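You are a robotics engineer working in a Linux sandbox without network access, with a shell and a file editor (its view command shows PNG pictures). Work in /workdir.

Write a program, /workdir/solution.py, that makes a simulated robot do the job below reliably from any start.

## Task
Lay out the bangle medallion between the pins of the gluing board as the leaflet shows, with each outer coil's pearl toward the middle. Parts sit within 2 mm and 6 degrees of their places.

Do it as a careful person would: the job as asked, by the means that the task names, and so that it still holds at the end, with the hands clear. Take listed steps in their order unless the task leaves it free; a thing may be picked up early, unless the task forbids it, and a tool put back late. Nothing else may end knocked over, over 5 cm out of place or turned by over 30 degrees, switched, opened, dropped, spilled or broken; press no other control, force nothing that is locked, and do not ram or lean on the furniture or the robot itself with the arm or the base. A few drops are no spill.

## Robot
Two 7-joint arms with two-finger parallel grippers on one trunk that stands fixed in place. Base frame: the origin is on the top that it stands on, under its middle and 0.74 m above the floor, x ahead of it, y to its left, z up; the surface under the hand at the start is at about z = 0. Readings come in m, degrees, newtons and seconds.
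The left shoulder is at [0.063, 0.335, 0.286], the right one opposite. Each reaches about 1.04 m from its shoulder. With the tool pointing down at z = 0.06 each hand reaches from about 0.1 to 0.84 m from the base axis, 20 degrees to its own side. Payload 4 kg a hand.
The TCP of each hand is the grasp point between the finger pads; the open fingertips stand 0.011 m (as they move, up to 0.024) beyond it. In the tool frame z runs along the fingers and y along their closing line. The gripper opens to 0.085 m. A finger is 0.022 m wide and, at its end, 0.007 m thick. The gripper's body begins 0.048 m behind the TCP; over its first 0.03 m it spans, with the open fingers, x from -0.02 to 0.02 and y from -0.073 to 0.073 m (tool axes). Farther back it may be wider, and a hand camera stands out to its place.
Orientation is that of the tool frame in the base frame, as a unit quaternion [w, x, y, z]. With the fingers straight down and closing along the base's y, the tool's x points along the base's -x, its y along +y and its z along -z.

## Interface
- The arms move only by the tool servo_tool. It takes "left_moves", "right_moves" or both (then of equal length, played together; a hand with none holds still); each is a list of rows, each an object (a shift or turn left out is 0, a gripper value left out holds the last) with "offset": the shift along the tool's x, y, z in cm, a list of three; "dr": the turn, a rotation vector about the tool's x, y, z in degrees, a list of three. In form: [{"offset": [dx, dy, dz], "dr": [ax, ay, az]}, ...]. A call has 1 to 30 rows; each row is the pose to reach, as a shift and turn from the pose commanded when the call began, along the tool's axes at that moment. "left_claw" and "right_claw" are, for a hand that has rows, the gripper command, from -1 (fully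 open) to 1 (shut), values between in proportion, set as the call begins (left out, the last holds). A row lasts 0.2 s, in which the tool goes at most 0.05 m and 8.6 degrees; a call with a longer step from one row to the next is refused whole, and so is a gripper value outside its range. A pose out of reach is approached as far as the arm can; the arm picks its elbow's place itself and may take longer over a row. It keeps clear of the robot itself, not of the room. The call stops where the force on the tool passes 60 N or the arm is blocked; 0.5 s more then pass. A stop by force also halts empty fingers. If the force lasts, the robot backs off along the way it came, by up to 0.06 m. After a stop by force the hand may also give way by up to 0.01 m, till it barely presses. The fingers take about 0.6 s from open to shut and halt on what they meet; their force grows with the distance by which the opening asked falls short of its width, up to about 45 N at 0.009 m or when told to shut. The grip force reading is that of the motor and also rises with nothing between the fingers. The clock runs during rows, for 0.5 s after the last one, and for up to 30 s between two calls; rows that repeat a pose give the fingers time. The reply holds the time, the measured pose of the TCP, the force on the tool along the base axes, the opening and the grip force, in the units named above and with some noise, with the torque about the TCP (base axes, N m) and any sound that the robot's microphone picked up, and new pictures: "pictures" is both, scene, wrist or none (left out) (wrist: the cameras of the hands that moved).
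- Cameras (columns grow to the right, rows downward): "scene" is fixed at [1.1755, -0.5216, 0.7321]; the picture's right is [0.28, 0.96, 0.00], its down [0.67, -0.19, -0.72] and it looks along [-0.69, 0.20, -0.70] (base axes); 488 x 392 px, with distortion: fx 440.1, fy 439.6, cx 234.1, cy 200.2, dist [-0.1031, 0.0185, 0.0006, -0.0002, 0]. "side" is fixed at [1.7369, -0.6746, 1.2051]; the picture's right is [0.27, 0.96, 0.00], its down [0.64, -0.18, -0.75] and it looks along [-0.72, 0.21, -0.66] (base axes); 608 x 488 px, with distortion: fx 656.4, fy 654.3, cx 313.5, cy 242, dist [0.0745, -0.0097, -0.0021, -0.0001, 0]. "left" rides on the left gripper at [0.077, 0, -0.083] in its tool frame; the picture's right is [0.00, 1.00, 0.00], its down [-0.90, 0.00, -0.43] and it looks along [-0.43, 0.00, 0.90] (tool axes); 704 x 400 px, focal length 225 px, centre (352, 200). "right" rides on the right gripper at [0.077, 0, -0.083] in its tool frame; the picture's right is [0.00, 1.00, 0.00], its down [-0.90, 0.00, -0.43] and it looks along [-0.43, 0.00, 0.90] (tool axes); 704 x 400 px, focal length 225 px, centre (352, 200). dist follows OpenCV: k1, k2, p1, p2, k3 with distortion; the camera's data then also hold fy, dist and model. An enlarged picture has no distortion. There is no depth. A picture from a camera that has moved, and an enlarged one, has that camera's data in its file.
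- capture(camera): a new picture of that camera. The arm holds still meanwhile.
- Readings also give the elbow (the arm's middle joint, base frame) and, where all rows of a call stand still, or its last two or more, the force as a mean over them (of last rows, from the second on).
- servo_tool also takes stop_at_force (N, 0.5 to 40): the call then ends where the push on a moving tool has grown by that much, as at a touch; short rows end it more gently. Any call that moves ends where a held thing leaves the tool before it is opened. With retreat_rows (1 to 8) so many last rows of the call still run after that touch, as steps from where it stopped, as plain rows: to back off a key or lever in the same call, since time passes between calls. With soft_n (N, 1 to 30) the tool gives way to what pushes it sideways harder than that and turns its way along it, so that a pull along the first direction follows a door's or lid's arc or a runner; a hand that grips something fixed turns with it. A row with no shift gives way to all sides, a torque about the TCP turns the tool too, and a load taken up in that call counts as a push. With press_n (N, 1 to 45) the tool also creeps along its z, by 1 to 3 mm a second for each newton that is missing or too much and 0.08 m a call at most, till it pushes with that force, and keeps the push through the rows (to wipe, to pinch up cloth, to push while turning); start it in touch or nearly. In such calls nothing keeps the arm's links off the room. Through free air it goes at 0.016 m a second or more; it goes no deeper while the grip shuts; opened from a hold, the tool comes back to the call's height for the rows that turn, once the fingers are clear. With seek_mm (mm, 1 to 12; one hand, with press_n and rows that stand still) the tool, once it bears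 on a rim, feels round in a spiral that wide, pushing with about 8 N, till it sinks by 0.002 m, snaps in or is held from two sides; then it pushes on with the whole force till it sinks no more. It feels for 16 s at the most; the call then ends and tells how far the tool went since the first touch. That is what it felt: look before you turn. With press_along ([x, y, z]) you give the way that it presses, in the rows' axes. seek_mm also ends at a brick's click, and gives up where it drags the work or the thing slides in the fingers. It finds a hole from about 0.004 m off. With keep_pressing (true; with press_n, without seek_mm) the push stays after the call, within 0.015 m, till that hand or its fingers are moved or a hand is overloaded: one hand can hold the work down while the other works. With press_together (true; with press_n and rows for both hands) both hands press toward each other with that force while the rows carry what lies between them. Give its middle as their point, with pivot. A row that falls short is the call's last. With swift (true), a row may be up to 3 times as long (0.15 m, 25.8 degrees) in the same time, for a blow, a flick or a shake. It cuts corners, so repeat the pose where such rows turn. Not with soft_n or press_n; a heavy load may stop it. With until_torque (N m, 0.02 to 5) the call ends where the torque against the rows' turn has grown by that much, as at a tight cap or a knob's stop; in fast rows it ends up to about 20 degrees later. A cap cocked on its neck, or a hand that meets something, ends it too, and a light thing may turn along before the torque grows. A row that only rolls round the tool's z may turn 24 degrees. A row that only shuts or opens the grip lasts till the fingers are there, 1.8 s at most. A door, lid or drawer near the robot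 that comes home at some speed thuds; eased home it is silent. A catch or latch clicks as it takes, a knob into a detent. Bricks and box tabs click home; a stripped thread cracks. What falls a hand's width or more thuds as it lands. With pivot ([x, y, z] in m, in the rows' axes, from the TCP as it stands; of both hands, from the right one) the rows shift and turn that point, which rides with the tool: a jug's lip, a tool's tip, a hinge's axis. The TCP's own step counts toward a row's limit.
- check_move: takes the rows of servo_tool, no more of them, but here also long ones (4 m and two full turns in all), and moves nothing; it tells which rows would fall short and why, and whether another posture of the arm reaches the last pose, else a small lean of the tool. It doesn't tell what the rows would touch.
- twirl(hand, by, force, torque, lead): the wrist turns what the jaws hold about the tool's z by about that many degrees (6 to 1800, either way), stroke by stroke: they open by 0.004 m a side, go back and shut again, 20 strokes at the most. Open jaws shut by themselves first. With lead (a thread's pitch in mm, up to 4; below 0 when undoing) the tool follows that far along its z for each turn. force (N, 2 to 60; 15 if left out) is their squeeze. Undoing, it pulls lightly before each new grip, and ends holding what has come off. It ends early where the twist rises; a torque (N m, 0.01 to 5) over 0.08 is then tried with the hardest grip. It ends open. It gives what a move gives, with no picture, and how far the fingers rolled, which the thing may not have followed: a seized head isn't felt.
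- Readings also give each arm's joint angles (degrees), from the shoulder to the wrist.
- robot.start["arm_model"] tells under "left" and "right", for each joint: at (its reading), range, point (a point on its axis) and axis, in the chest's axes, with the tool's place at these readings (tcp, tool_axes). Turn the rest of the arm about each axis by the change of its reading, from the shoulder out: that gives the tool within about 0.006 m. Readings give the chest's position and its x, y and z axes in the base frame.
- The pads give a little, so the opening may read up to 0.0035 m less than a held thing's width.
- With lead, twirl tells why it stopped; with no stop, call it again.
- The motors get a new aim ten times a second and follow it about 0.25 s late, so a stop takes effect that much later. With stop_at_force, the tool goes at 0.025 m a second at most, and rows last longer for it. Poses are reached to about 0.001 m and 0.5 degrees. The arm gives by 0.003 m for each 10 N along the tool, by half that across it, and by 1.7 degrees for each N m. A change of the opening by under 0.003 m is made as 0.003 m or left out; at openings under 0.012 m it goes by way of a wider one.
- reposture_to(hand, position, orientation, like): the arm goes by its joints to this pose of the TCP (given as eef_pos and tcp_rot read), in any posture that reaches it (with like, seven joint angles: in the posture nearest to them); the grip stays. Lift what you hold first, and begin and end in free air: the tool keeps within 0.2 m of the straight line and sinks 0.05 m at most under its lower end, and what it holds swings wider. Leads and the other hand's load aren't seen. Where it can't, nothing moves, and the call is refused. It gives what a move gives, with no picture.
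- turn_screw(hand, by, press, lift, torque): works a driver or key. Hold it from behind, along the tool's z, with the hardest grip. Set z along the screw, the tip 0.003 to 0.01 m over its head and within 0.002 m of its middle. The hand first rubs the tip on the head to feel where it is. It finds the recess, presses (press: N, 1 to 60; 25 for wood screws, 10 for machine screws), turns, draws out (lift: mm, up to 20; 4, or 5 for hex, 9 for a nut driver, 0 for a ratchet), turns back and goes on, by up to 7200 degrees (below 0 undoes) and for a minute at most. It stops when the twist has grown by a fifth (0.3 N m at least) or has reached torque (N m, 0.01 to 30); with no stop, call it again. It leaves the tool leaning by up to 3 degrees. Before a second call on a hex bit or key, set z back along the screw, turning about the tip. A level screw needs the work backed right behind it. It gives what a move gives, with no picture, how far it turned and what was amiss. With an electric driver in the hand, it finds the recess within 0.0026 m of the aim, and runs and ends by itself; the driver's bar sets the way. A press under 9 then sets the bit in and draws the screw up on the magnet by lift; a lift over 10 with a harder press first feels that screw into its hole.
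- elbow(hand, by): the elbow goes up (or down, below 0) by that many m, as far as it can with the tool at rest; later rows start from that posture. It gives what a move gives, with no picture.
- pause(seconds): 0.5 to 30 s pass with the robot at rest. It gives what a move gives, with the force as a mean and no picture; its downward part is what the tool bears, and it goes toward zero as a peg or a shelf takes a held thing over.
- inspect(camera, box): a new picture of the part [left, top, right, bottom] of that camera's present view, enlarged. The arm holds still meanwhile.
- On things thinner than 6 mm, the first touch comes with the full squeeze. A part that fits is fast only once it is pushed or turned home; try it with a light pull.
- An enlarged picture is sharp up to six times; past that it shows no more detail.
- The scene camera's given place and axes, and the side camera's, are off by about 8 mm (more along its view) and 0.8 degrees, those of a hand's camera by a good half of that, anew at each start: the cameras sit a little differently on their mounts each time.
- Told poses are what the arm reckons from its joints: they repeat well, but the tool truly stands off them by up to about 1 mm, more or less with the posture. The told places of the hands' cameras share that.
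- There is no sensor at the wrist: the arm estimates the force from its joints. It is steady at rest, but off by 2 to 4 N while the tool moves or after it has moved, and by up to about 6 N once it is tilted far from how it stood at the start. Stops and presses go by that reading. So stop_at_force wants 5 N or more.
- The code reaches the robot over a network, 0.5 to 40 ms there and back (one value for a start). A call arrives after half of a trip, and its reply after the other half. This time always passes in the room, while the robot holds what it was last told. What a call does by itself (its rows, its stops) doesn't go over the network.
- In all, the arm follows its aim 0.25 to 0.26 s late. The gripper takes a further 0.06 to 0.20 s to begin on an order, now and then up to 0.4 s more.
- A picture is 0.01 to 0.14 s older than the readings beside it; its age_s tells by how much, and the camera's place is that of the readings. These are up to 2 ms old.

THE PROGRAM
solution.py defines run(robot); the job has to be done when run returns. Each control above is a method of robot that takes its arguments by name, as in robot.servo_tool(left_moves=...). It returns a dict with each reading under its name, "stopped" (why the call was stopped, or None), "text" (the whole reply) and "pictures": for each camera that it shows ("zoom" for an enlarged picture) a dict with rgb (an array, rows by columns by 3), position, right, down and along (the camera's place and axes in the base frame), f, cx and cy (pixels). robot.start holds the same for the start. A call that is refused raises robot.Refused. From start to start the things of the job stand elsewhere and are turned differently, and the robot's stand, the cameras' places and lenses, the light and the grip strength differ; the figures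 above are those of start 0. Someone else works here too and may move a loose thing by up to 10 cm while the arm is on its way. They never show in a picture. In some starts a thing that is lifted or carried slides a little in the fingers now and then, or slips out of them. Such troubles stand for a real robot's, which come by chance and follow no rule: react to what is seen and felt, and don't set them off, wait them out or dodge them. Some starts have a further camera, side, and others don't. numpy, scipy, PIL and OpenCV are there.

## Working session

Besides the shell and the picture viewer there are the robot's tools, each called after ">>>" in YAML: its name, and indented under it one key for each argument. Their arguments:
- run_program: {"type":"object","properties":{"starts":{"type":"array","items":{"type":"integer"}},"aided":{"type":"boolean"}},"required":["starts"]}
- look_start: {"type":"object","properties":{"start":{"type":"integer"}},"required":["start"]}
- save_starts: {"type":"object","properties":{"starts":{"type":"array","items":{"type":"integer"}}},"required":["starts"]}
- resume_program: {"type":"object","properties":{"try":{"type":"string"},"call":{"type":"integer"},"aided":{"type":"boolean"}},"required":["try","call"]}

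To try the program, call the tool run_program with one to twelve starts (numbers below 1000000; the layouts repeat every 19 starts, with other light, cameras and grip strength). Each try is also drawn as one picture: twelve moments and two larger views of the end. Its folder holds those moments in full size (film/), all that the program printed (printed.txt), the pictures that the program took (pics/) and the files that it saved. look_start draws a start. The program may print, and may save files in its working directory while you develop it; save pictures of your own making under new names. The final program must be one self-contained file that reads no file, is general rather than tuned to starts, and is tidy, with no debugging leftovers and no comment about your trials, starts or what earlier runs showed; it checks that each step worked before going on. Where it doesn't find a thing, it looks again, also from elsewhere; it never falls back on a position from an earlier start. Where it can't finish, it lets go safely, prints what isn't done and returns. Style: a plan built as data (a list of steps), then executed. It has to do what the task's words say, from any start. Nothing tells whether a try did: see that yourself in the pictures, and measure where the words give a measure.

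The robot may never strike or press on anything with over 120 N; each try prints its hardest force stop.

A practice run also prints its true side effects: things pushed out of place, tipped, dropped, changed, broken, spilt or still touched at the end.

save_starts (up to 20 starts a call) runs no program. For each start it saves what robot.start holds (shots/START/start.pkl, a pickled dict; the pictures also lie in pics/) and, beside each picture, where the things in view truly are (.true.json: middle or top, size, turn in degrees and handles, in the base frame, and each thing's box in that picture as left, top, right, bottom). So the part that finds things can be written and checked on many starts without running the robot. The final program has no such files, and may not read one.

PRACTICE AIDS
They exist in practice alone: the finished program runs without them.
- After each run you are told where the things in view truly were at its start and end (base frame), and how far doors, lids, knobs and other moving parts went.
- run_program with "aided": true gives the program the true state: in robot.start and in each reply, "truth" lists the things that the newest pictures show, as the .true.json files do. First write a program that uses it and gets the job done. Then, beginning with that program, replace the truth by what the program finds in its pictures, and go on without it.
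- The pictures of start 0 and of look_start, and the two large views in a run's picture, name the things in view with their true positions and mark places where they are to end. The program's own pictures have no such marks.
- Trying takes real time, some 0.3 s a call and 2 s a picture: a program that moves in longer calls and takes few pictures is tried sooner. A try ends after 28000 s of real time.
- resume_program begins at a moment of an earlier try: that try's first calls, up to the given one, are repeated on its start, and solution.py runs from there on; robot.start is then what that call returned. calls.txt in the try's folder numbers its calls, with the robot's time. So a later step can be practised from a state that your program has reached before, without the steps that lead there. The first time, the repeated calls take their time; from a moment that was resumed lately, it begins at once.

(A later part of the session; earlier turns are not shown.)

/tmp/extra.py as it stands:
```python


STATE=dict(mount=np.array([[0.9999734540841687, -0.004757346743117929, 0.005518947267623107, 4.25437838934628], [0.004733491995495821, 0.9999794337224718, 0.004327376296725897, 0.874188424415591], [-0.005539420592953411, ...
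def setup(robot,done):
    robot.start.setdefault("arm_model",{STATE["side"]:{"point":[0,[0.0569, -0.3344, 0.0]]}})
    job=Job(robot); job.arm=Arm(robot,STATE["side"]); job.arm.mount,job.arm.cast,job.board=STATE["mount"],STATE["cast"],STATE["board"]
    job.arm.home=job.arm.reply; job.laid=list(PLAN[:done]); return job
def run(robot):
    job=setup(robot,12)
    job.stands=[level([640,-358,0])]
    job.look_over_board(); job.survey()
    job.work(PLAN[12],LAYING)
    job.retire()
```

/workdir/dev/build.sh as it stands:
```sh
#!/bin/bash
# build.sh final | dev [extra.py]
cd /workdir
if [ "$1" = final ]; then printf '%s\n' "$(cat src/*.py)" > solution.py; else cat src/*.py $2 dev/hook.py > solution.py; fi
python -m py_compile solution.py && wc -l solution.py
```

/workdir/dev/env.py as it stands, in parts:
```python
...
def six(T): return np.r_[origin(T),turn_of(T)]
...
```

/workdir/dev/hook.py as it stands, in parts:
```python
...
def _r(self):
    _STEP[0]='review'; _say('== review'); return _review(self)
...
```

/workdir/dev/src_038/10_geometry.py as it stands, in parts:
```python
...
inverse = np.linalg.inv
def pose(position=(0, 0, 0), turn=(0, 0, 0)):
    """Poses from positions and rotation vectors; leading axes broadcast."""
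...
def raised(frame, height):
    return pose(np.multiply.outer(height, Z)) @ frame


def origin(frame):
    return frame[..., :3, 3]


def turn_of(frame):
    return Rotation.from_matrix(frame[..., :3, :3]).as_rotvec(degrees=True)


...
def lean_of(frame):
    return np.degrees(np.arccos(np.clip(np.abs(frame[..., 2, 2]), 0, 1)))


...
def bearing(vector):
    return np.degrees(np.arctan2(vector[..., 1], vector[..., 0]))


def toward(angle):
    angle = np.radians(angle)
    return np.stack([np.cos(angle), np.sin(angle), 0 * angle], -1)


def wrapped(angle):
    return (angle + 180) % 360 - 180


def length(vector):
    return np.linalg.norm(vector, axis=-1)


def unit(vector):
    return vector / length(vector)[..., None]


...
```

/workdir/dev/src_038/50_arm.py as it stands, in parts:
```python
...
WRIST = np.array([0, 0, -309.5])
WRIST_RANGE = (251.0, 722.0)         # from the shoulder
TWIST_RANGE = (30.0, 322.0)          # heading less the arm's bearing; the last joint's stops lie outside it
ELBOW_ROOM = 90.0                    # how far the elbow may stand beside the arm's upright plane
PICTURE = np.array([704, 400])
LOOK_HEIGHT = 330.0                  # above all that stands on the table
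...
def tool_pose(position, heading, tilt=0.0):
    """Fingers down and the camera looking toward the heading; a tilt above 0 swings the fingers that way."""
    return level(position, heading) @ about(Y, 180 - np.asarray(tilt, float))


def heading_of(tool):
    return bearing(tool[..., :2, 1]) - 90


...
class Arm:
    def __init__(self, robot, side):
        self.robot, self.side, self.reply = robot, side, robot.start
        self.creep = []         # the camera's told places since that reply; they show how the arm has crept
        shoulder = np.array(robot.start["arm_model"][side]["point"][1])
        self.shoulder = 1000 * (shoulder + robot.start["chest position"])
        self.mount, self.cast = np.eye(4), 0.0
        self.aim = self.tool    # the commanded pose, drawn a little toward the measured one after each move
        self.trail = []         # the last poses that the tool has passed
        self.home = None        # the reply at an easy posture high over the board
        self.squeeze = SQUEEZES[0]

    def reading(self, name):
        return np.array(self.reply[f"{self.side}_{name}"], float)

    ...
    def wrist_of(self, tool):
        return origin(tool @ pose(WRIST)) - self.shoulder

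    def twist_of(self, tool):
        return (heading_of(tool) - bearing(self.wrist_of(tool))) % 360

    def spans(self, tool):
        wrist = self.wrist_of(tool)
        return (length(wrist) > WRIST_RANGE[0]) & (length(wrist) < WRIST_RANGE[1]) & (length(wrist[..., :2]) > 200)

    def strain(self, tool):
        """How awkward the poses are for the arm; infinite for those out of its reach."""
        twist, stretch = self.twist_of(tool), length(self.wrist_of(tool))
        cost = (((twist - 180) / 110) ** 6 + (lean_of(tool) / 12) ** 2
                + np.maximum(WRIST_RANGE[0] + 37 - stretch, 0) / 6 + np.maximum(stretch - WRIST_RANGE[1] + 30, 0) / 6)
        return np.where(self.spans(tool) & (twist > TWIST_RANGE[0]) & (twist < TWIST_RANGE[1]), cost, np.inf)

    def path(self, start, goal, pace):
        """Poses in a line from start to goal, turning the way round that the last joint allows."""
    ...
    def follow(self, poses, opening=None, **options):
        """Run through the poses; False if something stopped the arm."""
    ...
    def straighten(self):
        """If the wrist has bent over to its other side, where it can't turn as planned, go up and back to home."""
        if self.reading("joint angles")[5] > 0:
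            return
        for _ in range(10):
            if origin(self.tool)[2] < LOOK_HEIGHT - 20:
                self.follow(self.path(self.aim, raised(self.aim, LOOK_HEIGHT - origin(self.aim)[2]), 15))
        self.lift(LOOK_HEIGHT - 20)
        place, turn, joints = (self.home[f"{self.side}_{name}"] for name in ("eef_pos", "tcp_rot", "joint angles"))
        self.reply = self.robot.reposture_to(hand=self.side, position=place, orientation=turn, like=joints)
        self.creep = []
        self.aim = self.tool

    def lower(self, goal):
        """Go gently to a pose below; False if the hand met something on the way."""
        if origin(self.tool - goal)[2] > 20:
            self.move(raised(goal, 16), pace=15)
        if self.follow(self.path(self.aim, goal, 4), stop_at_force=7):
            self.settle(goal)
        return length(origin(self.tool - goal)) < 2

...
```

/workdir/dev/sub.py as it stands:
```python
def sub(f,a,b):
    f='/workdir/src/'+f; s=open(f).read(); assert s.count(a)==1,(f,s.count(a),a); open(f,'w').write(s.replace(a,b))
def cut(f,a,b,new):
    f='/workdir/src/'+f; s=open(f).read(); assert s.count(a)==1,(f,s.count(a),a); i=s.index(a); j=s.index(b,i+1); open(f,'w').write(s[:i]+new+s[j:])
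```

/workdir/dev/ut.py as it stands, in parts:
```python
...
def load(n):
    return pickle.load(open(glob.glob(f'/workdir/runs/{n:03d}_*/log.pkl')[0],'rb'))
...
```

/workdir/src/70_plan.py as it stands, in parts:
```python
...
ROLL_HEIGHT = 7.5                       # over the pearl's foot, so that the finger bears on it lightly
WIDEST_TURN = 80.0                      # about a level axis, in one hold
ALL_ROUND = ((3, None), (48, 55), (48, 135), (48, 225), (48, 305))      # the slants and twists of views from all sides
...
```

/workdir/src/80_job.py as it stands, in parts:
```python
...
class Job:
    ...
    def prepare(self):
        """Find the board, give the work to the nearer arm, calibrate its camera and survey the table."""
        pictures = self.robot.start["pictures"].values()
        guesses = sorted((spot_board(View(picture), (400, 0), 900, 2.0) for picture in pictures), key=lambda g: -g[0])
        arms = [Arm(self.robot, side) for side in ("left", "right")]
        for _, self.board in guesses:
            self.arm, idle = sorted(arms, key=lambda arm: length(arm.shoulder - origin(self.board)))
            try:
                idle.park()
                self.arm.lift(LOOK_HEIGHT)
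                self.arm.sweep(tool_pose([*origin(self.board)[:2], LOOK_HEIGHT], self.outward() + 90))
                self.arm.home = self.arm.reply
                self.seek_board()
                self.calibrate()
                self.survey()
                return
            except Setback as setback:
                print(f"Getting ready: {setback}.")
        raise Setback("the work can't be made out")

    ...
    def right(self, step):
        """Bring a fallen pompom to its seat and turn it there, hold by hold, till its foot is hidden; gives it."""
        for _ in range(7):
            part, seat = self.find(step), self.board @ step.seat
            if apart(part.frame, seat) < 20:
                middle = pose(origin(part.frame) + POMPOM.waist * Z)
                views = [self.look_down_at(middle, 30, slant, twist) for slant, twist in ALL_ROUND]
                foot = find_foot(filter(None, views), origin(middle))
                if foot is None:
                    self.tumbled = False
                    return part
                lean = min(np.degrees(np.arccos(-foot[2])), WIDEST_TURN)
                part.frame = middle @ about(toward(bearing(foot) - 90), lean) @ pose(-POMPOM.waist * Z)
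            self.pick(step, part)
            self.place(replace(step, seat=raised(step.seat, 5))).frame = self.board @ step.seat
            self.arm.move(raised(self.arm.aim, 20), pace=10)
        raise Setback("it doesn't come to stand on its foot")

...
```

```bash
cd /workdir/dev; cat > t100.py <<'E'
from env import *
import os
rows=[]
for d in sorted(glob.glob('../runs/0[34]*')):
    if int(d.split('/')[-1][:3])<33 or not os.path.exists(d+'/moves.pkl'): continue
    M=pickle.load(open(d+'/moves.pkl','rb'))
    if not M or len(M[0])<6: continue
    side=1 if np.median([origin(m[2])[1] for m in M])>0 else -1
    sh=np.array([58,335*side,286.])
    prev=None
    for m in M[6:]:
        T,q=m[2],m[5]
        w=origin(T@pose(WRIST))-sh; s=length(w)
        slope=np.arctan2(length(w[:2]),-w[2])-np.arccos(np.clip((s*s+314.5**2-420.8**2)/(2*s*314.5),-1,1))
        f=T[:3,:3].T@(np.sin(slope)*toward(bearing(w))-np.cos(slope)*Z)
        bend=np.degrees(np.arccos(f[2])); roll=(bearing(f)-180)%360; tw=(heading_of(T)-bearing(w))%360
        rows.append((bend,roll,tw,lean_of(T),s,*q))
        if prev is not None and prev[5]>0 and q[5]<0: print(d[8:],m[4],'bend %.0f roll %.0f tw %.0f lean %.0f s %.0f'%rows[-1][:5],'from bend %.0f roll %.0f'%rows[-2][:2],prev.round(),q.round())
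        prev=q
R=np.array(rows); ok=R[:,10]>0
print(len(R),np.percentile(R[ok,0]-R[ok,10],[1,10,50,90,99]),np.percentile(wrapped(180-R[ok,1]-R[ok,11]),[1,10,50,90,99]))
bad=(R[:,0]<12)|(R[:,1]<20)|(R[:,1]>340)
print('bad share',bad.mean(),'flipped in bad',(~ok[bad]).mean(),'max bend',np.sort(R[:,0])[-10:])
E
python t100.py
```

```text
033_start39 sweep bend 38 roll 175 tw 175 lean 0 s 405 from bend 20 roll 1 [ -37.   36.  -29.  136.  144.   26. -140.] [  16.   33.   45.  116.  147.  -44. -151.]
033_start39 sweep bend 19 roll 2 tw 177 lean 32 s 292 from bend 38 roll 174 [-44.  34. -41. 114.  32.  44. -36.] [  4.  33.  24. 137.  30. -22. -34.]
033_start39 sweep bend 19 roll 2 tw 177 lean 32 s 291 from bend 38 roll 173 [-32.  30. -23. 114.  18.  39. -23.] [  2.  32.  22. 137.  28. -22. -31.]
033_start39 sweep bend 19 roll 1 tw 178 lean 32 s 294 from bend 37 roll 174 [-34.  30. -27. 114.  21.  40. -26.] [  3.  33.  23. 136.  30. -22. -34.]
033_start39 sweep bend 19 roll 1 tw 177 lean 32 s 292 from bend 38 roll 174 [-34.  30. -26. 114.  20.  40. -25.] [  4.  33.  24. 137.  31. -22. -35.]
033_start39 sweep bend 20 roll 1 tw 177 lean 32 s 290 from bend 38 roll 174 [-32.  30. -24. 114.  18.  40. -23.] [  3.  32.  22. 137.  28. -22. -32.]
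033_start39 sweep bend 20 roll 2 tw 178 lean 32 s 291 from bend 37 roll 174 [-34.  30. -27. 115.  20.  40. -25.] [  4.  33.  25. 137.  32. -23. -35.]
033_start39 sweep bend 20 roll 1 tw 178 lean 32 s 287 from bend 37 roll 175 [-34.  30. -26. 115.  20.  40. -25.] [  4.  32.  24. 138.  31. -24. -34.]
033_start39 sweep bend 20 roll 1 tw 178 lean 32 s 288 from bend 38 roll 174 [-34.  30. -27. 114.  21.  40. -26.] [  5.  33.  25. 138.  31. -24. -35.]
033_start39 sweep bend 19 roll 1 tw 178 lean 32 s 291 from bend 38 roll 173 [-34.  30. -27. 114.  21.  40. -26.] [  2.  32.  22. 137.  30. -23. -33.]
033_start39 sweep bend 19 roll 1 tw 178 lean 32 s 293 from bend 37 roll 174 [-34.  30. -26. 114.  21.  40. -25.] [  3.  33.  23. 137.  32. -23. -34.]
036_start81 sweep bend 18 roll 1 tw 178 lean 32 s 307 from bend 23 roll 249 [ 12.  31.  18. 117.   4.  20. -44.] [ -3.  33.  15. 134.  27. -20. -26.]
036_start81 sweep bend 18 roll 3 tw 178 lean 32 s 307 from bend 39 roll 179 [ -8.  29.   6. 112.  -4.  40.   6.] [-20.  33.  -8. 133.  -7. -18.  11.]
036_start82 sweep bend 14 roll 3 tw 178 lean 32 s 332 from bend 46 roll 111 [  4.  36.  23. 100. -19.  48. -52.] [-12.  33.   7. 129.  13. -14. -15.]
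036_start82 sweep bend 14 roll 2 tw 178 lean 32 s 333 from bend 41 roll 177 [-19.  31.  -1. 107.   0.  42.  -2.] [-16.  33.   2. 129.   2. -14.  -3.]
043_start81 sweep bend 28 roll 336 tw 232 lean 34 s 301 from bend 69 roll 186 [-16.  47.  13.  85. -11.  70.   2.] [ 26.  37.  40. 136. -22.  -9. -28.]
043_start81 g bend 13 roll 309 tw 217 lean 23 s 330 from bend 13 roll 301 [  6.  32.  24. 130.  -8.   1. -28.] [  5.  34.  23. 130.  -8.  -1. -28.]
043_start81 place bend 10 roll 307 tw 205 lean 23 s 320 from bend 10 roll 290 [  1.  29.  20. 131.  -9.   0. -13.] [ -1.  31.  18. 132.  -9.  -3. -14.]
043_start81 sweep bend 7 roll 315 tw 196 lean 24 s 311 from bend 38 roll 199 [-15.  34.  10. 108.  -9.  39. -10.] [ -9.  28.  11. 133.  -6.  -4.  -9.]
043_start81 sweep bend 2 roll 285 tw 184 lean 22 s 320 from bend 47 roll 188 [-17.  37.   7. 102.  -7.  47.  -2.] [-18.  27.   4. 131.  -5.  -0.   3.]
043_start81 sweep bend 9 roll 348 tw 186 lean 26 s 300 from bend 47 roll 184 [ -3.  39.  28. 102. -23.  50.  17.] [-28.  28. -10. 134. -40. -11.  36.]
043_start84 place bend 15 roll 44 tw 139 lean 24 s 310 from bend 15 roll 54 [-62.  32. -29. 131. -21.   2.  62.] [-62.  35. -29. 132. -21.  -2.  62.]
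043_start84 place bend 11 roll 53 tw 152 lean 22 s 308 from bend 11 roll 74 [-51.  29. -19. 131. -38.   3.  65.] [-54.  32. -24. 132. -37.  -2.  65.]
043_start84 sweep bend 16 roll 44 tw 139 lean 26 s 304 from bend 44 roll 162 [-15.  36.  16. 106. -10.  44.  32.] [-65.  33. -33. 133. -27.  -2.  69.]
043_start91 sweep bend 38 roll 353 tw 213 lean 44 s 302 from bend 63 roll 189 [-5. 48.  1. 80.  1. 62. 10.] [-46.  45. -34. 133.   9. -29.  32.]
043_start91 sweep bend 3 roll 279 tw 185 lean 26 s 370 from bend 55 roll 190 [-8. 44. -4. 86.  4. 55.  8.] [-13.  33.  -6. 122.   1.  -0.   6.]
043_start94 place bend 13 roll 50 tw 145 lean 23 s 311 from bend 14 roll 66 [-58.  30. -25. 131. -26.   3.  60.] [-58.  34. -26. 132. -25.  -1.  61.]
043_start94 sweep bend 11 roll 49 tw 152 lean 24 s 302 from bend 37 roll 153 [-20.  33.  11. 111. -10.  37.  37.] [-56.  30. -25. 133. -27.  -3.  56.]
043_start94 sweep bend 7 roll 57 tw 161 lean 22 s 305 from bend 44 roll 161 [-17.  35.  13. 106.  -8.  44.  29.] [-45.  28. -16. 133. -25.  -2.  45.]
043_start94 sweep bend 16 roll 43 tw 140 lean 26 s 303 from bend 45 roll 170 [-18.  36.  12. 105.  -8.  45.  20.] [-64.  33. -32. 133. -16.  -2.  56.]
044_start73 sweep bend 59 roll 354 tw 131 lean 55 s 284 from bend 52 roll 136 [  8.  46.  30.  90. -29.  56. -23.] [ 40.  53.  32. 139. -28. -44. -33.]
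044_start73 sweep bend 37 roll 27 tw 119 lean 43 s 361 from bend 46 roll 122 [  9.  44.  28.  93. -25.  50. -36.] [ 50.  50.  52. 125. -14.  -3. -49.]
044_start73 sweep bend 32 roll 357 tw 191 lean 40 s 297 from bend 44 roll 222 [-12.  33.   0. 103.  -0.  44.  42.] [-35.  42. -31. 135. -16. -32.  35.]
044_start73 sweep bend 48 roll 358 tw 234 lean 50 s 309 from bend 90 roll 201 [ 6. 61. 12. 58.  3. 89. 27.] [-68.  62. -55. 132.  -3. -23.  72.]
044_start73 sweep bend 44 roll 360 tw 191 lean 45 s 275 from bend 27 roll 312 [-50.  37. -34. 127. -16.  13.  87.] [-57.  72. -72. 138. -39. -64.  79.]
044_start73 sweep bend 34 roll 328 tw 221 lean 50 s 393 from bend 47 roll 286 [-20.  41.  -7.  94. -31.  45. 103.] [-57.  60. -66. 116. -52. -19. 108.]
044_start82 sweep bend 37 roll 358 tw 192 lean 45 s 318 from bend 68 roll 192 [-14.  53. -11.  69.  12.  69.   6.] [-22.  41.  -8. 131.   9. -36.   6.]
044_start82 sweep bend 50 roll 360 tw 189 lean 50 s 297 from bend 32 roll 308 [-51.  40. -31. 119. -18.  20.  93.] [-60.  82. -75. 134. -33. -70.  84.]
044_start82 sweep bend 50 roll 0 tw 188 lean 50 s 296 from bend 12 roll 221 [-26.   4. -12. 117. -36.  12.  42.] [-49.  59. -49. 134. -21. -55.  52.]
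044_start82 sweep bend 32 roll 15 tw 138 lean 40 s 322 from bend 29 roll 264 [-24.  39. -16. 106. -15.  25.  68.] [ -3.  41. -26. 130. -62. -47.  28.]
044_start82 sweep bend 27 roll 357 tw 186 lean 40 s 333 from bend 28 roll 294 [-40.  36. -21. 119. -24.  21.  91.] [-48.  53. -53. 128. -43. -41.  66.]
044_start82 sweep bend 36 roll 357 tw 196 lean 45 s 319 from bend 75 roll 199 [-10.  56.  -7.  64.  11.  75.  16.] [-30.  42. -17. 131.   6. -34.  15.]
044_start82 sweep bend 37 roll 360 tw 183 lean 45 s 313 from bend 78 roll 187 [-10.  56.  -4.  61.   6.  77.   5.] [-14.  40.  -2. 132.   3. -37.   2.]
044_start82 sweep bend 59 roll 359 tw 196 lean 55 s 285 from bend 58 roll 179 [-12.  48.  -4.  79.   4.  58.  -2.] [-32.  50. -16. 137.  11. -56.  14.]
044_start82 sweep bend 48 roll 0 tw 201 lean 50 s 301 from bend 30 roll 214 [-12.  39.   2. 100. -13.  30.  37.] [-46.  51. -36. 134.  -3. -44.  38.]
044_start82 sweep bend 59 roll 358 tw 157 lean 55 s 289 from bend 95 roll 165 [-11.  66.  12.  44. -16.  96. -10.] [ 15.  49.  19. 138. -12. -55. -19.]
044_start84 sweep bend 13 roll 31 tw 155 lean 25 s 291 from bend 35 roll 219 [-13.  25.  11. 120.  -8.  36. -30.] [-50.  30. -18. 136.  16.  -7.  10.]
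044_start84 sweep bend 14 roll 41 tw 147 lean 25 s 298 from bend 34 roll 160 [-25.  24.   8. 122.  -6.  34.  28.] [-61.  32. -29. 134. -18.  -4.  53.]
044_start84 sweep bend 14 roll 38 tw 147 lean 25 s 294 from bend 13 roll 64 [-59.  26. -26. 133. -56.   3.  89.] [-67.  35. -38. 134. -54.  -8.  89.]
044_start84 sweep bend 62 roll 347 tw 96 lean 60 s 281 from bend 57 roll 146 [-21.  42.  -9.  96.  23.  59.  29.] [-110.   77.  -58.  136.   22.  -10.   77.]
044_start84 sweep bend 16 roll 45 tw 141 lean 25 s 303 from bend 22 roll 34 [-95.  36. -45. 137.  58.   4.   3.] [-68.  35. -38. 133. -70.  -5. 110.]
044_start84 lower bend 4 roll 66 tw 169 lean 20 s 310 from bend 3 roll 90 [-38.  28.  -9. 132.  32.   1. -21.] [-38.  29.  -8. 132.  33.  -1. -21.]
044_start84 sweep bend 4 roll 72 tw 169 lean 20 s 310 from bend 118 roll 173 [-16.  73.  13.  45.   2. 117.  14.] [-38.  28.  -8. 132. -18.  -0.  30.]
044_start84 sweep bend 10 roll 326 tw 199 lean 25 s 305 from bend 28 roll 282 [  3.  30.  25. 124.   1.  25. -74.] [ -6.  29.  21. 134.  28.  -7. -45.]
044_start84 sweep bend 8 roll 298 tw 199 lean 25 s 304 from bend 48 roll 127 [-29.  16.   1. 108. -13.  48.  54.] [-11.  24.  15. 134. -30.  -2.  13.]
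044_start84 sweep bend 11 roll 331 tw 199 lean 25 s 293 from bend 12 roll 239 [  0.  17.  28. 132. -10.   9.  -6.] [-13.  28.  12. 136. -12.  -8.  -5.]
044_start84 sweep bend 27 roll 18 tw 134 lean 34 s 304 from bend 21 roll 273 [-13.  32.  18. 124.  16.  16. -66.] [-39.  36.  22. 134.  70. -39. -28.]
044_start91 sweep bend 63 roll 354 tw 119 lean 60 s 305 from bend 47 roll 126 [ 11.  44.  29.  93. -26.  50. -32.] [ 58.  65.  50. 136. -27. -32. -51.]
044_start91 sweep bend 32 roll 357 tw 191 lean 40 s 295 from bend 44 roll 221 [-16.  34.  -6. 103.   6.  44.  37.] [-32.  40. -26. 135. -11. -32.  28.]
044_start91 sweep bend 54 roll 3 tw 236 lean 54 s 306 from bend 67 roll 203 [ 8. 50. 18. 78. -7. 67. 35.] [-74.  72. -62. 132. -11. -26.  90.]
044_start91 sweep bend 79 roll 346 tw 120 lean 70 s 294 from bend 61 roll 152 [ -1.  47.  16.  82. -19.  62. -17.] [ 55.  70.  39. 137. -44. -49. -41.]
044_start91 sweep bend 78 roll 346 tw 118 lean 70 s 301 from bend 61 roll 157 [  3.  48.  23.  82. -23.  64.  -8.] [ 54.  70.  36. 136. -48. -49. -38.]
044_start91 sweep bend 66 roll 350 tw 124 lean 60 s 289 from bend 46 roll 136 [  9.  43.  26.  94. -23.  49. -24.] [ 50.  61.  40. 138. -30. -43. -43.]
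044_start91 sweep bend 69 roll 349 tw 123 lean 62 s 291 from bend 46 roll 151 [ -6.  42.   1.  92.  -0.  46. -28.] [ 56.  67.  48. 138. -25. -40. -54.]
9627 [-9.99 -2.79 -0.34  1.78 11.64] [-169.46 -111.33   -1.41  140.84  176.35]
bad share 0.0626363353069492 flipped in bad 0.7313432835820896 max bend [117.26 117.27 117.96 118.03 118.17 118.27 118.27 118.29 118.3  118.31]
```

```bash
cd /workdir/dev; cat > e.py <<'E'
from sub import *
sub('50_arm.py','''WRIST_RANGE = (251.0, 722.0)         # from the shoulder
''','''WRIST_RANGE = (251.0, 722.0)         # from the shoulder
UPPER_ARM, FOREARM = 420.8, 314.5
MOST_BEND = 113.0                    # of the wrist
''')
sub('50_arm.py','''        self.home = None        # the reply at an easy posture high over the board
''','''        self.home = None        # the joint angles of an easy posture high over the board
''')
sub('50_arm.py','''    def spans(self, tool):
''','''    def bend_of(self, tool):
        """How far the fingers point inward from the line of the forearm, with the elbow up."""
        wrist, fingers = self.wrist_of(tool), tool[..., :3, 2]
        cosine = (length(wrist) ** 2 + FOREARM ** 2 - UPPER_ARM ** 2) / (2 * length(wrist) * FOREARM)
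        forearm = np.arctan2(length(wrist[..., :2]), -wrist[..., 2]) - np.arccos(np.clip(cosine, -1, 1))
        return np.degrees(forearm - np.arctan2((fingers * toward(bearing(wrist))).sum(-1), -fingers[..., 2]))

    def tool_at(self, joints):
        """The tool's pose at these joint angles."""
        model = {name: np.array(value) for name, value in self.robot.start["arm_model"][self.side].items()}
        frame = pose(1000 * np.array(self.robot.start["chest position"]))
        for turn, point, axis in zip(joints - model["at"], 1000 * model["point"], model["axis"]):
            frame = frame @ pose(point, turn * axis) @ pose(-point)
        return frame @ pose(1000 * model["tcp"], turn_of(model["tool_axes"].T))

    def spans(self, tool):
''')
sub('50_arm.py','''        twist, stretch = self.twist_of(tool), length(self.wrist_of(tool))
        cost = (((twist - 180) / 110) ** 6 + (lean_of(tool) / 12) ** 2
                + np.maximum(WRIST_RANGE[0] + 37 - stretch, 0) / 6 + np.maximum(stretch - WRIST_RANGE[1] + 30, 0) / 6)
        return np.where(self.spans(tool) & (twist > TWIST_RANGE[0]) & (twist < TWIST_RANGE[1]), cost, np.inf)
''','''        twist, bend, stretch = self.twist_of(tool), self.bend_of(tool), length(self.wrist_of(tool))
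        cost = (((twist - 180) / 110) ** 6 + (lean_of(tool) / 12) ** 2 + np.maximum(-bend, 0)
                + np.maximum(WRIST_RANGE[0] + 37 - stretch, 0) / 6 + np.maximum(stretch - WRIST_RANGE[1] + 30, 0) / 6)
        reached = self.spans(tool) & (twist > TWIST_RANGE[0]) & (twist < TWIST_RANGE[1]) & (bend < MOST_BEND)
        return np.where(reached, cost, np.inf)
''')
sub('50_arm.py','''        place, turn, joints = (self.home[f"{self.side}_{name}"] for name in ("eef_pos", "tcp_rot", "joint angles"))
        self.reply = self.robot.reposture_to(hand=self.side, position=place, orientation=turn, like=joints)
        self.creep = []
        self.aim = self.tool
''','''        start = self.reading("joint angles")
        for joints in np.linspace(start, self.home, int(np.abs(self.home - start).max() / 45) + 2)[1:]:
            tool = self.tool_at(joints)
            place, turn = origin(tool) / 1000, np.roll(Rotation.from_matrix(tool[:3, :3]).as_quat(), 1)
            self.reply, self.creep = self.robot.reposture_to(
                hand=self.side, position=place.tolist(), orientation=turn.tolist(), like=joints.tolist()), []
            self.aim = self.tool
''')
sub('80_job.py','self.arm.home = self.arm.reply','self.arm.home = self.arm.reading("joint angles")')
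sub('80_job.py','lean = min(np.degrees(np.arccos(-foot[2])), WIDEST_TURN)','lean = min(np.degrees(np.arctan2(length(foot[:2]), -foot[2])), WIDEST_TURN)')
sub('70_plan.py','WIDEST_TURN = 80.0 ','WIDEST_TURN = 66.0 ')
E
python e.py; cat > t101.py <<'E'
from env import *
class R: pass
r=R(); r.start=pickle.load(open(sorted(glob.glob('../shots/*/start.pkl'))[0],'rb'))
for side in 'left','right':
    a=Arm(r,side); print(six(inverse(a.tool)@a.tool_at(a.reading('joint angles'))),a.bend_of(a.tool),a.reading('joint angles'))
E
python t101.py; tail -12 ../runs/044_start73/calls.txt; grep -n "reposture\|inspect" ../runs/044_start73/calls.txt | tail -3;  grep -n "reposture\|inspect" ../runs/044_start84/calls.txt | tail -2; tail -3 ../runs/044_start84/calls.txt; grep -m3 "view 0\|view 1 " ../runs/044_start{73,84}/trace.txt
```

```text
[ 1.02 -0.07  0.42 -0.02  0.05  0.01] 71.04693617464375 [ 31.7  26.  -24.   84.7  10.7  71.7 123.2]
[ 0.09  0.01 -0.08 -0.02  0.02  0.08] 75.36576801098637 [ -19.3   14.7   22.7   90.7   -5.8   75.8 -137.2]
630 884.5 s servo_tool
631 885.8 s servo_tool
632 889.9 s servo_tool
633 890.9 s servo_tool
634 891.9 s servo_tool
635 892.9 s servo_tool
636 893.8 s servo_tool
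637 894.8 s servo_tool
638 895.8 s servo_tool
639 896.7 s servo_tool
640 897.7 s servo_tool
641 898.7 s servo_tool
614:614 854.6 s inspect
617:617 859.2 s inspect
622:622 876.8 s inspect
1000:1000 1341.8 s inspect
1005:1005 1365.0 s inspect
1018 1381.9 s servo_tool
1019 1382.9 s servo_tool
1020 1383.8 s servo_tool
../runs/044_start73/trace.txt:  view 0 seek_board c6 t10 p[ 499.6 -442.2  257. ] h75 tw89 lean0 wr533 q [ -1  23  20  89  -8  70 -83] F [ 1.3 -0.5  1.2] op 85.1/0
../runs/044_start73/trace.txt:  view 1 calibrate c8 t13 p[ 500.2 -409.8  131.6] h75 tw85 lean0 wr473 q [  2  31  18 102 -12  49 -84] F [ 0.3 -0.4  0.5] op 85.1/0
../runs/044_start84/trace.txt:  view 0 seek_board c7 t14 p[481.8 472.3 257.2] h107 tw89 lean0 wr526 q [-24  22  -7  89   2  69  90] F [-0.6  0.6  1.9] op 85.1/0
../runs/044_start84/trace.txt:  view 1 calibrate c9 t16 p[478.8 494.9 131.6] h106 tw85 lean0 wr474 q [-26  31  -6 100   4  49  92] F [-0.4  1.2  1.1] op 85.1/0
```

```bash
cd /workdir/dev; cat > x12.py <<'E'


def run(robot):
    model = _pickle.loads(bytes.fromhex(MODELS))
    sides = [s for s in ('left', 'right') if robot.start[s + '_gripper_force'] > 2]
    side = sides[0]
    print(sorted(robot.start), side)
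    if 'arm_model' not in robot.start: robot.start['arm_model'] = model
    job = Job(robot); arm = job.arm = Arm(robot, side)
    arm.home = np.array([-1, 18, 20, 82, -8, 78, -83.] if side == 'right' else [-24, 17, -7, 82, 2, 78, 90.])
    rep = robot._r.reposture_to
    def logged(**kw):
        r = rep(**kw); print(np.round(kw['like']), r[side + '_joint angles'], r[side + '_eef_pos'], r['stopped'], r[side + '_gripper_force'], r['time']); return r
    robot.reposture_to = logged
    print(arm.reading('joint angles'), origin(arm.tool))
    arm.straighten()
E
python - <<'E'
import pickle,glob
s=pickle.load(open(sorted(glob.glob('../shots/*/start.pkl'))[0],'rb'))
open('x12.py','a').write('MODELS=%r\n'%pickle.dumps(s['arm_model']).hex())
E
./build.sh dev dev/x12.py
```

```text
1719 solution.py
```

>>> resume_program:
  try: "044_start73"
  call: 628

```text
start 73: the program ran to its end; ended at 882 s after 0 calls; force stops 0; side effects: none; picture: runs/045_start73/film.png
truly, at the start (base frame, m): pink centre piece middle [0.507, -0.239, 0.006], turned 144.0 degrees; pearl coil middle [0.7, -0.413, 0.005], turned -72.0 degrees; pearl coil middle [0.74, -0.483, 0.005], turned 176.0 degrees; pearl coil middle [0.63, -0.503, 0.005], turned -142.0 degrees; pearl coil middle [0.685, -0.55, 0.005], turned -27.0 degrees; pearl coil middle [0.584, -0.557, 0.005], turned 48.0 degrees; pearl coil middle [0.636, -0.604, 0.005], turned -100.0 degrees; pearl coil middle [0.497, -0.633, 0.005], turned 159.0 degrees; pearl coil middle [0.56, -0.615, 0.005], turned 21.0 degrees; thin bangle middle [0.385, -0.196, 0.018], turned 131.0 degrees; thin bangle middle [0.311, -0.261, 0.018], turned 131.0 degrees; thin bangle middle [0.238, -0.326, 0.018], turned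 131.0 degrees; loose pearl middle [0.375, -0.298, 0.017], turned 136.0 degrees; hanging ring middle [0.401, -0.358, 0.004], turned -160.0 degrees; tight pompom middle [0.422, -0.267, 0.017], turned 41.0 degrees; gluing board middle [0.497, -0.451, 0.016], turned 135.0 degrees
truly, at the end (base frame, m): pink centre piece middle [0.507, -0.239, 0.006], turned 144.0 degrees; pearl coil middle [0.7, -0.413, 0.005], turned -72.0 degrees; pearl coil middle [0.74, -0.483, 0.005], turned 176.0 degrees; pearl coil middle [0.531, -0.417, 0.023], turned 43.0 degrees; pearl coil middle [0.685, -0.55, 0.005], turned -27.0 degrees; pearl coil middle [0.584, -0.557, 0.005], turned 48.0 degrees; pearl coil middle [0.636, -0.604, 0.005], turned -100.0 degrees; pearl coil middle [0.497, -0.633, 0.005], turned 159.0 degrees; pearl coil middle [0.56, -0.615, 0.005], turned 21.0 degrees; thin bangle middle [0.385, -0.196, 0.018], turned 131.0 degrees; thin bangle middle [0.311, -0.261, 0.018], turned 131.0 degrees; thin bangle middle [0.238, -0.326, 0.018], turned 131.0 degrees; loose pearl middle [0.375, -0.298, 0.017], turned 136.0 degrees; hanging ring middle [0.401, -0.358, 0.004], turned -160.0 degrees; tight pompom middle [0.557, -0.385, 0.036], turned 114.0 degrees; gluing board middle [0.497, -0.451, 0.016], turned 135.0 degrees
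Traceback (most recent call last):
  File "solution.py", line 1716, in run
    try: _run(_Proxy(robot))
         ~~~~^^^^^^^^^^^^^^^
  File "solution.py", line 1604, in run
    side = sides[0]
           ~~~~~^^^
IndexError: list index out of range

real 0 s, 0 pictures
```

>>> resume_program:
  try: "044_start84"
  call: 1010

```text
start 84: the program ran to its end; ended at 1378 s after 2 calls; force stops 0; side effects: md pompom is still touched; picture: runs/046_start84/film.png
truly, at the start (base frame, m): pink centre piece middle [0.268, 0.479, 0.006], turned -44.0 degrees; pearl coil middle [0.509, 0.628, 0.005], turned 32.0 degrees; pearl coil middle [0.631, 0.688, 0.005], turned -110.0 degrees; pearl coil middle [0.544, 0.562, 0.005], turned -41.0 degrees; pearl coil middle [0.58, 0.602, 0.005], turned 79.0 degrees; pearl coil middle [0.591, 0.526, 0.005], turned 164.0 degrees; pearl coil middle [0.674, 0.616, 0.005], turned 13.0 degrees; pearl coil middle [0.692, 0.46, 0.005], turned -135.0 degrees; pearl coil middle [0.662, 0.532, 0.005], turned 133.0 degrees; thin bangle middle [0.257, 0.343, 0.018], turned -137.0 degrees; thin bangle middle [0.324, 0.271, 0.018], turned -137.0 degrees; thin bangle middle [0.391, 0.2, 0.018], turned -137.0 degrees; loose pearl middle [0.415, 0.348, 0.017], turned -127.0 degrees; hanging ring middle [0.377, 0.608, 0.004], turned 164.0 degrees; tight pompom middle [0.46, 0.278, 0.017], turned 56.0 degrees; gluing board middle [0.487, 0.461, 0.016], turned -135.0 degrees
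truly, at the end (base frame, m): pink centre piece middle [0.268, 0.479, 0.006], turned -44.0 degrees; pearl coil middle [0.509, 0.628, 0.005], turned 32.0 degrees; pearl coil middle [0.631, 0.688, 0.005], turned -110.0 degrees; pearl coil middle [0.453, 0.495, 0.023], turned 133.0 degrees; pearl coil middle [0.58, 0.602, 0.005], turned 79.0 degrees; pearl coil middle [0.591, 0.526, 0.005], turned 164.0 degrees; pearl coil middle [0.674, 0.616, 0.005], turned 13.0 degrees; pearl coil middle [0.692, 0.46, 0.005], turned -135.0 degrees; pearl coil middle [0.662, 0.532, 0.005], turned 133.0 degrees; thin bangle middle [0.257, 0.343, 0.018], turned -137.0 degrees; thin bangle middle [0.324, 0.271, 0.018], turned -137.0 degrees; thin bangle middle [0.391, 0.2, 0.018], turned -137.0 degrees; loose pearl middle [0.415, 0.348, 0.017], turned -127.0 degrees; hanging ring middle [0.377, 0.608, 0.004], turned 164.0 degrees; tight pompom middle [0.642, 0.671, 0.419], turned 144.0 degrees; candle middle [0.688, 0.79, 0.009], turned -135.0 degrees
['arm_model', 'chest axes', 'chest position', "left joints allow a turn about the tool's z of", 'left_eef_pos', 'left_elbow', 'left_gripper_force', 'left_joint angles', 'left_moment', 'left_opening', 'left_tcp_rot', 'left_wrist_force', 'pictures', 'right_eef_pos', 'right_elbow', 'right_gripper_force', 'right_joint angles', 'right_moment', 'right_opening', 'right_tcp_rot', 'right_wrist_force', 'stopped', 'text', 'time'] left
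[-47.4  24.5  20.   92.8 131.6 -96.3 -48.3] [415.5 533.8 330.6]
[-42.  23.  13.  90.  99. -53. -14.] [-40.3, 22.5, 14.8, 90.3, 98.8, -52.8, -13.8] [0.6286, 0.6698, 0.4266] None 13.7 1377.5
list(), orientation=turn.tolist(), like=joints.tolist()), []
        ^^^^^^^^^^^^^^^^^^^^^^^^^^^^^^^^^^^^^^^^^^^^^^^^^^^^^^^^^^^^^^^^^^^^^^^^^^^^^^^^^^^^^^^^^
  File "solution.py", line 1611, in logged
    r = rep(**kw); print(np.round(kw['like']), r[side + '_joint angles'], r[side + '_eef_pos'], r['stopped'], r[side + '_gripper_force'], r['time']); return r
           ~~~~~~~~~~~~^^
Refused: it found no way there; nothing moved

real 1 s, 0 pictures
```

```bash
cd /workdir/dev; cat > x12.py <<'E'


def run(robot):
    side = 'left' if robot.start['left_eef_pos'][1] > 0.45 else 'right'
    job = Job(robot); arm = job.arm = Arm(robot, side)
    home = np.array([-1, 18, 20, 82, -8, 78, -83.] if side == 'right' else [-24, 17, -7, 82, 2, 78, 90.])
    def state(tag): print(tag, arm.reading('joint angles'), origin(arm.tool).round(), 'lean %.0f' % lean_of(arm.tool), arm.holds, arm.reply['stopped'], arm.reply['time'])
    def rep(tool, like):
        place, turn = origin(tool) / 1000, np.roll(Rotation.from_matrix(tool[:3, :3]).as_quat(), 1)
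        try:
            arm.reply = robot.reposture_to(hand=side, position=place.tolist(), orientation=turn.tolist(), like=list(map(float, like))); arm.aim = arm.tool; state('ok'); return True
        except robot.Refused as e: print('refused', e)
    state('start')
    arm.follow(arm.path(arm.aim, raised(arm.aim, 310 - origin(arm.aim)[2]), 15)); state('up')
    H = arm.tool_at(home)
    if rep(H, home): return
    out = unit((origin(H) - arm.shoulder) * [1, 1, 0])
    goal = tool_pose(arm.shoulder * [1, 1, 0] + 330 * out + 330 * Z, heading_of(arm.tool))
    arm.follow(arm.path(arm.aim, goal, 25)); state('in')
    if arm.reading('joint angles')[5] > 0: return
    if rep(goal, home) or rep(H, home): return
E
./build.sh dev dev/x12.py; sed -n 620,632p ../runs/044_start73/calls.txt
```

```text
1723 solution.py
620 874.7 s elbow
621 876.8 s servo_tool
622 876.8 s inspect
623 877.6 s servo_tool
624 878.9 s servo_tool
625 879.6 s servo_tool
626 880.4 s servo_tool
627 881.1 s servo_tool
628 881.9 s servo_tool
629 882.7 s servo_tool
630 884.5 s servo_tool
631 885.8 s servo_tool
632 889.9 s servo_tool
```

>>> resume_program:
  try: "044_start73"
  call: 631

```text
start 73: the program ran to its end; ended at 896 s after 5 calls; force stops 0; side effects: md pompom is still touched; picture: runs/047_start73/film.png
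truly, at the start (base frame, m): pink centre piece middle [0.507, -0.239, 0.006], turned 144.0 degrees; pearl coil middle [0.7, -0.413, 0.005], turned -72.0 degrees; pearl coil middle [0.74, -0.483, 0.005], turned 176.0 degrees; pearl coil middle [0.63, -0.503, 0.005], turned -142.0 degrees; pearl coil middle [0.685, -0.55, 0.005], turned -27.0 degrees; pearl coil middle [0.584, -0.557, 0.005], turned 48.0 degrees; pearl coil middle [0.636, -0.604, 0.005], turned -100.0 degrees; pearl coil middle [0.497, -0.633, 0.005], turned 159.0 degrees; pearl coil middle [0.56, -0.615, 0.005], turned 21.0 degrees; thin bangle middle [0.385, -0.196, 0.018], turned 131.0 degrees; thin bangle middle [0.311, -0.261, 0.018], turned 131.0 degrees; thin bangle middle [0.238, -0.326, 0.018], turned 131.0 degrees; loose pearl middle [0.375, -0.298, 0.017], turned 136.0 degrees; hanging ring middle [0.401, -0.358, 0.004], turned -160.0 degrees; tight pompom middle [0.422, -0.267, 0.017], turned 41.0 degrees; gluing board middle [0.497, -0.451, 0.016], turned 135.0 degrees
truly, at the end (base frame, m): pink centre piece middle [0.507, -0.239, 0.006], turned 144.0 degrees; pearl coil middle [0.7, -0.413, 0.005], turned -72.0 degrees; pearl coil middle [0.74, -0.483, 0.005], turned 176.0 degrees; pearl coil middle [0.531, -0.417, 0.023], turned 43.0 degrees; pearl coil middle [0.685, -0.55, 0.005], turned -27.0 degrees; pearl coil middle [0.584, -0.557, 0.005], turned 48.0 degrees; pearl coil middle [0.636, -0.604, 0.005], turned -100.0 degrees; pearl coil middle [0.497, -0.633, 0.005], turned 159.0 degrees; pearl coil middle [0.56, -0.615, 0.005], turned 21.0 degrees; thin bangle middle [0.385, -0.196, 0.018], turned 131.0 degrees; thin bangle middle [0.311, -0.261, 0.018], turned 131.0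 degrees; thin bangle middle [0.238, -0.326, 0.018], turned 131.0 degrees; hanging ring middle [0.401, -0.358, 0.004], turned -160.0 degrees; tight pompom middle [0.379, -0.412, 0.312], turned 88.0 degrees; gluing board middle [0.497, -0.451, 0.016], turned 135.0 degrees; pearl stand middle [0.375, -0.298, 0.007], turned 136.0 degrees
start [-40.6  45.8 -13.4 131.3  53.5 -40.    3.6] [ 547. -391.   73.] lean 50 True None 885.8
up [-50.4  10.4 -22.6 117.9 114.9 -38.4 -77.5] [ 546. -392.  310.] lean 50 True None 889.6
refused it found no way there; nothing moved
in [ 51.7  36.9 112.4 101.  145.8 -94.3 -92.3] [ 380. -412.  328.] lean 0 True None 895.5
refused it found no way there; nothing moved
refused it found no way there; nothing moved
real 5 s, 0 pictures
```

>>> resume_program:
  try: "044_start84"
  call: 1010

```text
start 84: the program ran to its end; ended at 1379 s after 5 calls; force stops 0; side effects: md pompom is still touched; picture: runs/048_start84/film.png
truly, at the start (base frame, m): pink centre piece middle [0.268, 0.479, 0.006], turned -44.0 degrees; pearl coil middle [0.509, 0.628, 0.005], turned 32.0 degrees; pearl coil middle [0.631, 0.688, 0.005], turned -110.0 degrees; pearl coil middle [0.544, 0.562, 0.005], turned -41.0 degrees; pearl coil middle [0.58, 0.602, 0.005], turned 79.0 degrees; pearl coil middle [0.591, 0.526, 0.005], turned 164.0 degrees; pearl coil middle [0.674, 0.616, 0.005], turned 13.0 degrees; pearl coil middle [0.692, 0.46, 0.005], turned -135.0 degrees; pearl coil middle [0.662, 0.532, 0.005], turned 133.0 degrees; thin bangle middle [0.257, 0.343, 0.018], turned -137.0 degrees; thin bangle middle [0.324, 0.271, 0.018], turned -137.0 degrees; thin bangle middle [0.391, 0.2, 0.018], turned -137.0 degrees; loose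 pearl middle [0.415, 0.348, 0.017], turned -127.0 degrees; hanging ring middle [0.377, 0.608, 0.004], turned 164.0 degrees; tight pompom middle [0.46, 0.278, 0.017], turned 56.0 degrees; gluing board middle [0.487, 0.461, 0.016], turned -135.0 degrees
truly, at the end (base frame, m): pink centre piece middle [0.268, 0.479, 0.006], turned -44.0 degrees; pearl coil middle [0.509, 0.628, 0.005], turned 32.0 degrees; pearl coil middle [0.631, 0.688, 0.005], turned -110.0 degrees; pearl coil middle [0.453, 0.495, 0.023], turned 133.0 degrees; pearl coil middle [0.58, 0.602, 0.005], turned 79.0 degrees; pearl coil middle [0.591, 0.526, 0.005], turned 164.0 degrees; pearl coil middle [0.674, 0.616, 0.005], turned 13.0 degrees; pearl coil middle [0.692, 0.46, 0.005], turned -135.0 degrees; pearl coil middle [0.662, 0.532, 0.005], turned 133.0 degrees; thin bangle middle [0.257, 0.343, 0.018], turned -137.0 degrees; thin bangle middle [0.324, 0.271, 0.018], turned -137.0 degrees; thin bangle middle [0.391, 0.2, 0.018], turned -137.0 degrees; loose pearl middle [0.415, 0.348, 0.017], turned -127.0 degrees; hanging ring middle [0.377, 0.608, 0.004], turned 164.0 degrees; tight pompom middle [0.373, 0.438, 0.315], turned 27.0 degrees; pearl stand middle [0.415, 0.348, 0.007], turned -127.0 degrees
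start [-47.4  24.5  20.   92.8 131.6 -96.3 -48.3] [416. 534. 331.] lean 50 True None 1374.6
up [-47.6  26.   19.8  94.9 131.4 -94.1 -45.7] [416. 533. 310.] lean 50 True None 1375.5
refused it found no way there; nothing moved
in [ 50.8  30.  106.9 100.5 151.4 -89.3 -66.2] [373. 437. 330.] lean 0 True None 1379.1
refused it found no way there; nothing moved
refused it found no way there; nothing moved
real 2 s, 0 pictures
```

```bash
cd /workdir/dev; cat > e.py <<'E'
from sub import *
cut('50_arm.py','''        start = self.reading("joint angles")
''','''    def lower(self''','''        # On the way the fingers pass through the line of the forearm, so the arm is folded to keep them off the walls.
        folded = np.array([self.home[0], -5, self.home[2], 125, 0, 25, self.home[6]])
        for joints in (*np.linspace(self.reading("joint angles"), folded, 4)[1:], self.home):
            tool = self.tool_at(joints)
            place, turn = origin(tool) / 1000, np.roll(Rotation.from_matrix(tool[:3, :3]).as_quat(), 1)
            self.reply, self.creep = self.robot.reposture_to(
                hand=self.side, position=place.tolist(), orientation=turn.tolist(), like=joints.tolist()), []
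            self.aim = self.tool

''')
E
python e.py; cat > x12.py <<'E'


def run(robot):
    side = 'left' if robot.start['left_eef_pos'][1] > 0.45 else 'right'
    job = Job(robot); arm = job.arm = Arm(robot, side)
    arm.home = np.array([-1, 18, 20, 82, -8, 78, -83.] if side == 'right' else [-24, 17, -7, 82, 2, 78, 90.])
    rep = robot._r.reposture_to
    def logged(**kw):
        r = rep(**kw); print(np.round(kw['like']), r[side + '_joint angles'], r[side + '_eef_pos'], r['stopped'], r[side + '_gripper_force'], r['time']); return r
    robot.reposture_to = logged
    print(arm.reading('joint angles'), origin(arm.tool))
    try: arm.straighten()
    except robot.Refused as e: print(e)
E
./build.sh dev dev/x12.py
```

```text
1716 solution.py
```

>>> resume_program:
  try: "044_start73"
  call: 631

```text
start 73: the program ran to its end; ended at 893 s after 3 calls; force stops 0; side effects: md pompom is still touched; picture: runs/049_start73/film.png
truly, at the start (base frame, m): pink centre piece middle [0.507, -0.239, 0.006], turned 144.0 degrees; pearl coil middle [0.7, -0.413, 0.005], turned -72.0 degrees; pearl coil middle [0.74, -0.483, 0.005], turned 176.0 degrees; pearl coil middle [0.63, -0.503, 0.005], turned -142.0 degrees; pearl coil middle [0.685, -0.55, 0.005], turned -27.0 degrees; pearl coil middle [0.584, -0.557, 0.005], turned 48.0 degrees; pearl coil middle [0.636, -0.604, 0.005], turned -100.0 degrees; pearl coil middle [0.497, -0.633, 0.005], turned 159.0 degrees; pearl coil middle [0.56, -0.615, 0.005], turned 21.0 degrees; thin bangle middle [0.385, -0.196, 0.018], turned 131.0 degrees; thin bangle middle [0.311, -0.261, 0.018], turned 131.0 degrees; thin bangle middle [0.238, -0.326, 0.018], turned 131.0 degrees; loose pearl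 middle [0.375, -0.298, 0.017], turned 136.0 degrees; hanging ring middle [0.401, -0.358, 0.004], turned -160.0 degrees; tight pompom middle [0.422, -0.267, 0.017], turned 41.0 degrees; gluing board middle [0.497, -0.451, 0.016], turned 135.0 degrees
truly, at the end (base frame, m): pink centre piece middle [0.507, -0.239, 0.006], turned 144.0 degrees; pearl coil middle [0.7, -0.413, 0.005], turned -72.0 degrees; pearl coil middle [0.74, -0.483, 0.005], turned 176.0 degrees; pearl coil middle [0.531, -0.417, 0.023], turned 43.0 degrees; pearl coil middle [0.685, -0.55, 0.005], turned -27.0 degrees; pearl coil middle [0.584, -0.557, 0.005], turned 48.0 degrees; pearl coil middle [0.636, -0.604, 0.005], turned -100.0 degrees; pearl coil middle [0.497, -0.633, 0.005], turned 159.0 degrees; pearl coil middle [0.56, -0.615, 0.005], turned 21.0 degrees; thin bangle middle [0.385, -0.196, 0.018], turned 131.0 degrees; thin bangle middle [0.311, -0.261, 0.018], turned 131.0 degrees; thin bangle middle [0.238, -0.326, 0.018], turned 131.0 degrees; hanging ring middle [0.401, -0.358, 0.004], turned -160.0 degrees; tight pompom middle [0.611, -0.482, 0.387], turned 87.0 degrees; gluing board middle [0.497, -0.451, 0.016], turned 135.0 degrees
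[-40.6  45.8 -13.4 131.3  53.5 -40.    3.6] [ 547.3 -391.2   72.8]
[-34.   4.  -8. 119.  79. -19. -83.] [-37.8, 4.2, -12.0, 118.7, 78.4, -18.9, -81.9] [0.5966, -0.4806, 0.3947] None 20.1 892.8
it found no way there; nothing moved
real 3 s, 0 pictures
```

>>> resume_program:
  try: "044_start84"
  call: 1010

```text
start 84: the program ran to its end; ended at 1382 s after 3 calls; force stops 0; side effects: md pompom is still touched; picture: runs/050_start84/film.png
truly, at the start (base frame, m): pink centre piece middle [0.268, 0.479, 0.006], turned -44.0 degrees; pearl coil middle [0.509, 0.628, 0.005], turned 32.0 degrees; pearl coil middle [0.631, 0.688, 0.005], turned -110.0 degrees; pearl coil middle [0.544, 0.562, 0.005], turned -41.0 degrees; pearl coil middle [0.58, 0.602, 0.005], turned 79.0 degrees; pearl coil middle [0.591, 0.526, 0.005], turned 164.0 degrees; pearl coil middle [0.674, 0.616, 0.005], turned 13.0 degrees; pearl coil middle [0.692, 0.46, 0.005], turned -135.0 degrees; pearl coil middle [0.662, 0.532, 0.005], turned 133.0 degrees; thin bangle middle [0.257, 0.343, 0.018], turned -137.0 degrees; thin bangle middle [0.324, 0.271, 0.018], turned -137.0 degrees; thin bangle middle [0.391, 0.2, 0.018], turned -137.0 degrees; loose pearl middle [0.415, 0.348, 0.017], turned -127.0 degrees; hanging ring middle [0.377, 0.608, 0.004], turned 164.0 degrees; tight pompom middle [0.46, 0.278, 0.017], turned 56.0 degrees; gluing board middle [0.487, 0.461, 0.016], turned -135.0 degrees
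truly, at the end (base frame, m): pink centre piece middle [0.268, 0.479, 0.006], turned -44.0 degrees; pearl coil middle [0.509, 0.628, 0.005], turned 32.0 degrees; pearl coil middle [0.631, 0.688, 0.005], turned -110.0 degrees; pearl coil middle [0.453, 0.495, 0.023], turned 133.0 degrees; pearl coil middle [0.58, 0.602, 0.005], turned 79.0 degrees; pearl coil middle [0.591, 0.526, 0.005], turned 164.0 degrees; pearl coil middle [0.674, 0.616, 0.005], turned 13.0 degrees; pearl coil middle [0.692, 0.46, 0.005], turned -135.0 degrees; pearl coil middle [0.662, 0.532, 0.005], turned 133.0 degrees; thin bangle middle [0.257, 0.343, 0.018], turned -137.0 degrees; thin bangle middle [0.324, 0.271, 0.018], turned -137.0 degrees; thin bangle middle [0.391, 0.2, 0.018], turned -137.0 degrees; loose pearl middle [0.415, 0.348, 0.017], turned -127.0 degrees; hanging ring middle [0.377, 0.608, 0.004], turned 164.0 degrees; tight pompom middle [0.604, 0.621, 0.453], turned -153.0 degrees
[-47.4  24.5  20.   92.8 131.6 -96.3 -48.3] [415.5 533.8 330.6]
[-40.  15.  11. 104.  88. -56.  -2.] [-39.0, 14.6, 11.7, 103.6, 87.7, -55.9, -2.2] [0.6113, 0.5763, 0.4602] None 13.7 1377.8
[-32.   5.   2. 114.  44. -15.  44.] [-26.4, 4.5, 7.7, 114.2, 46.1, -15.1, 41.3] [0.591, 0.6142, 0.4589] None 13.8 1382.0
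it found no way there; nothing moved
real 3 s, 0 pictures
```

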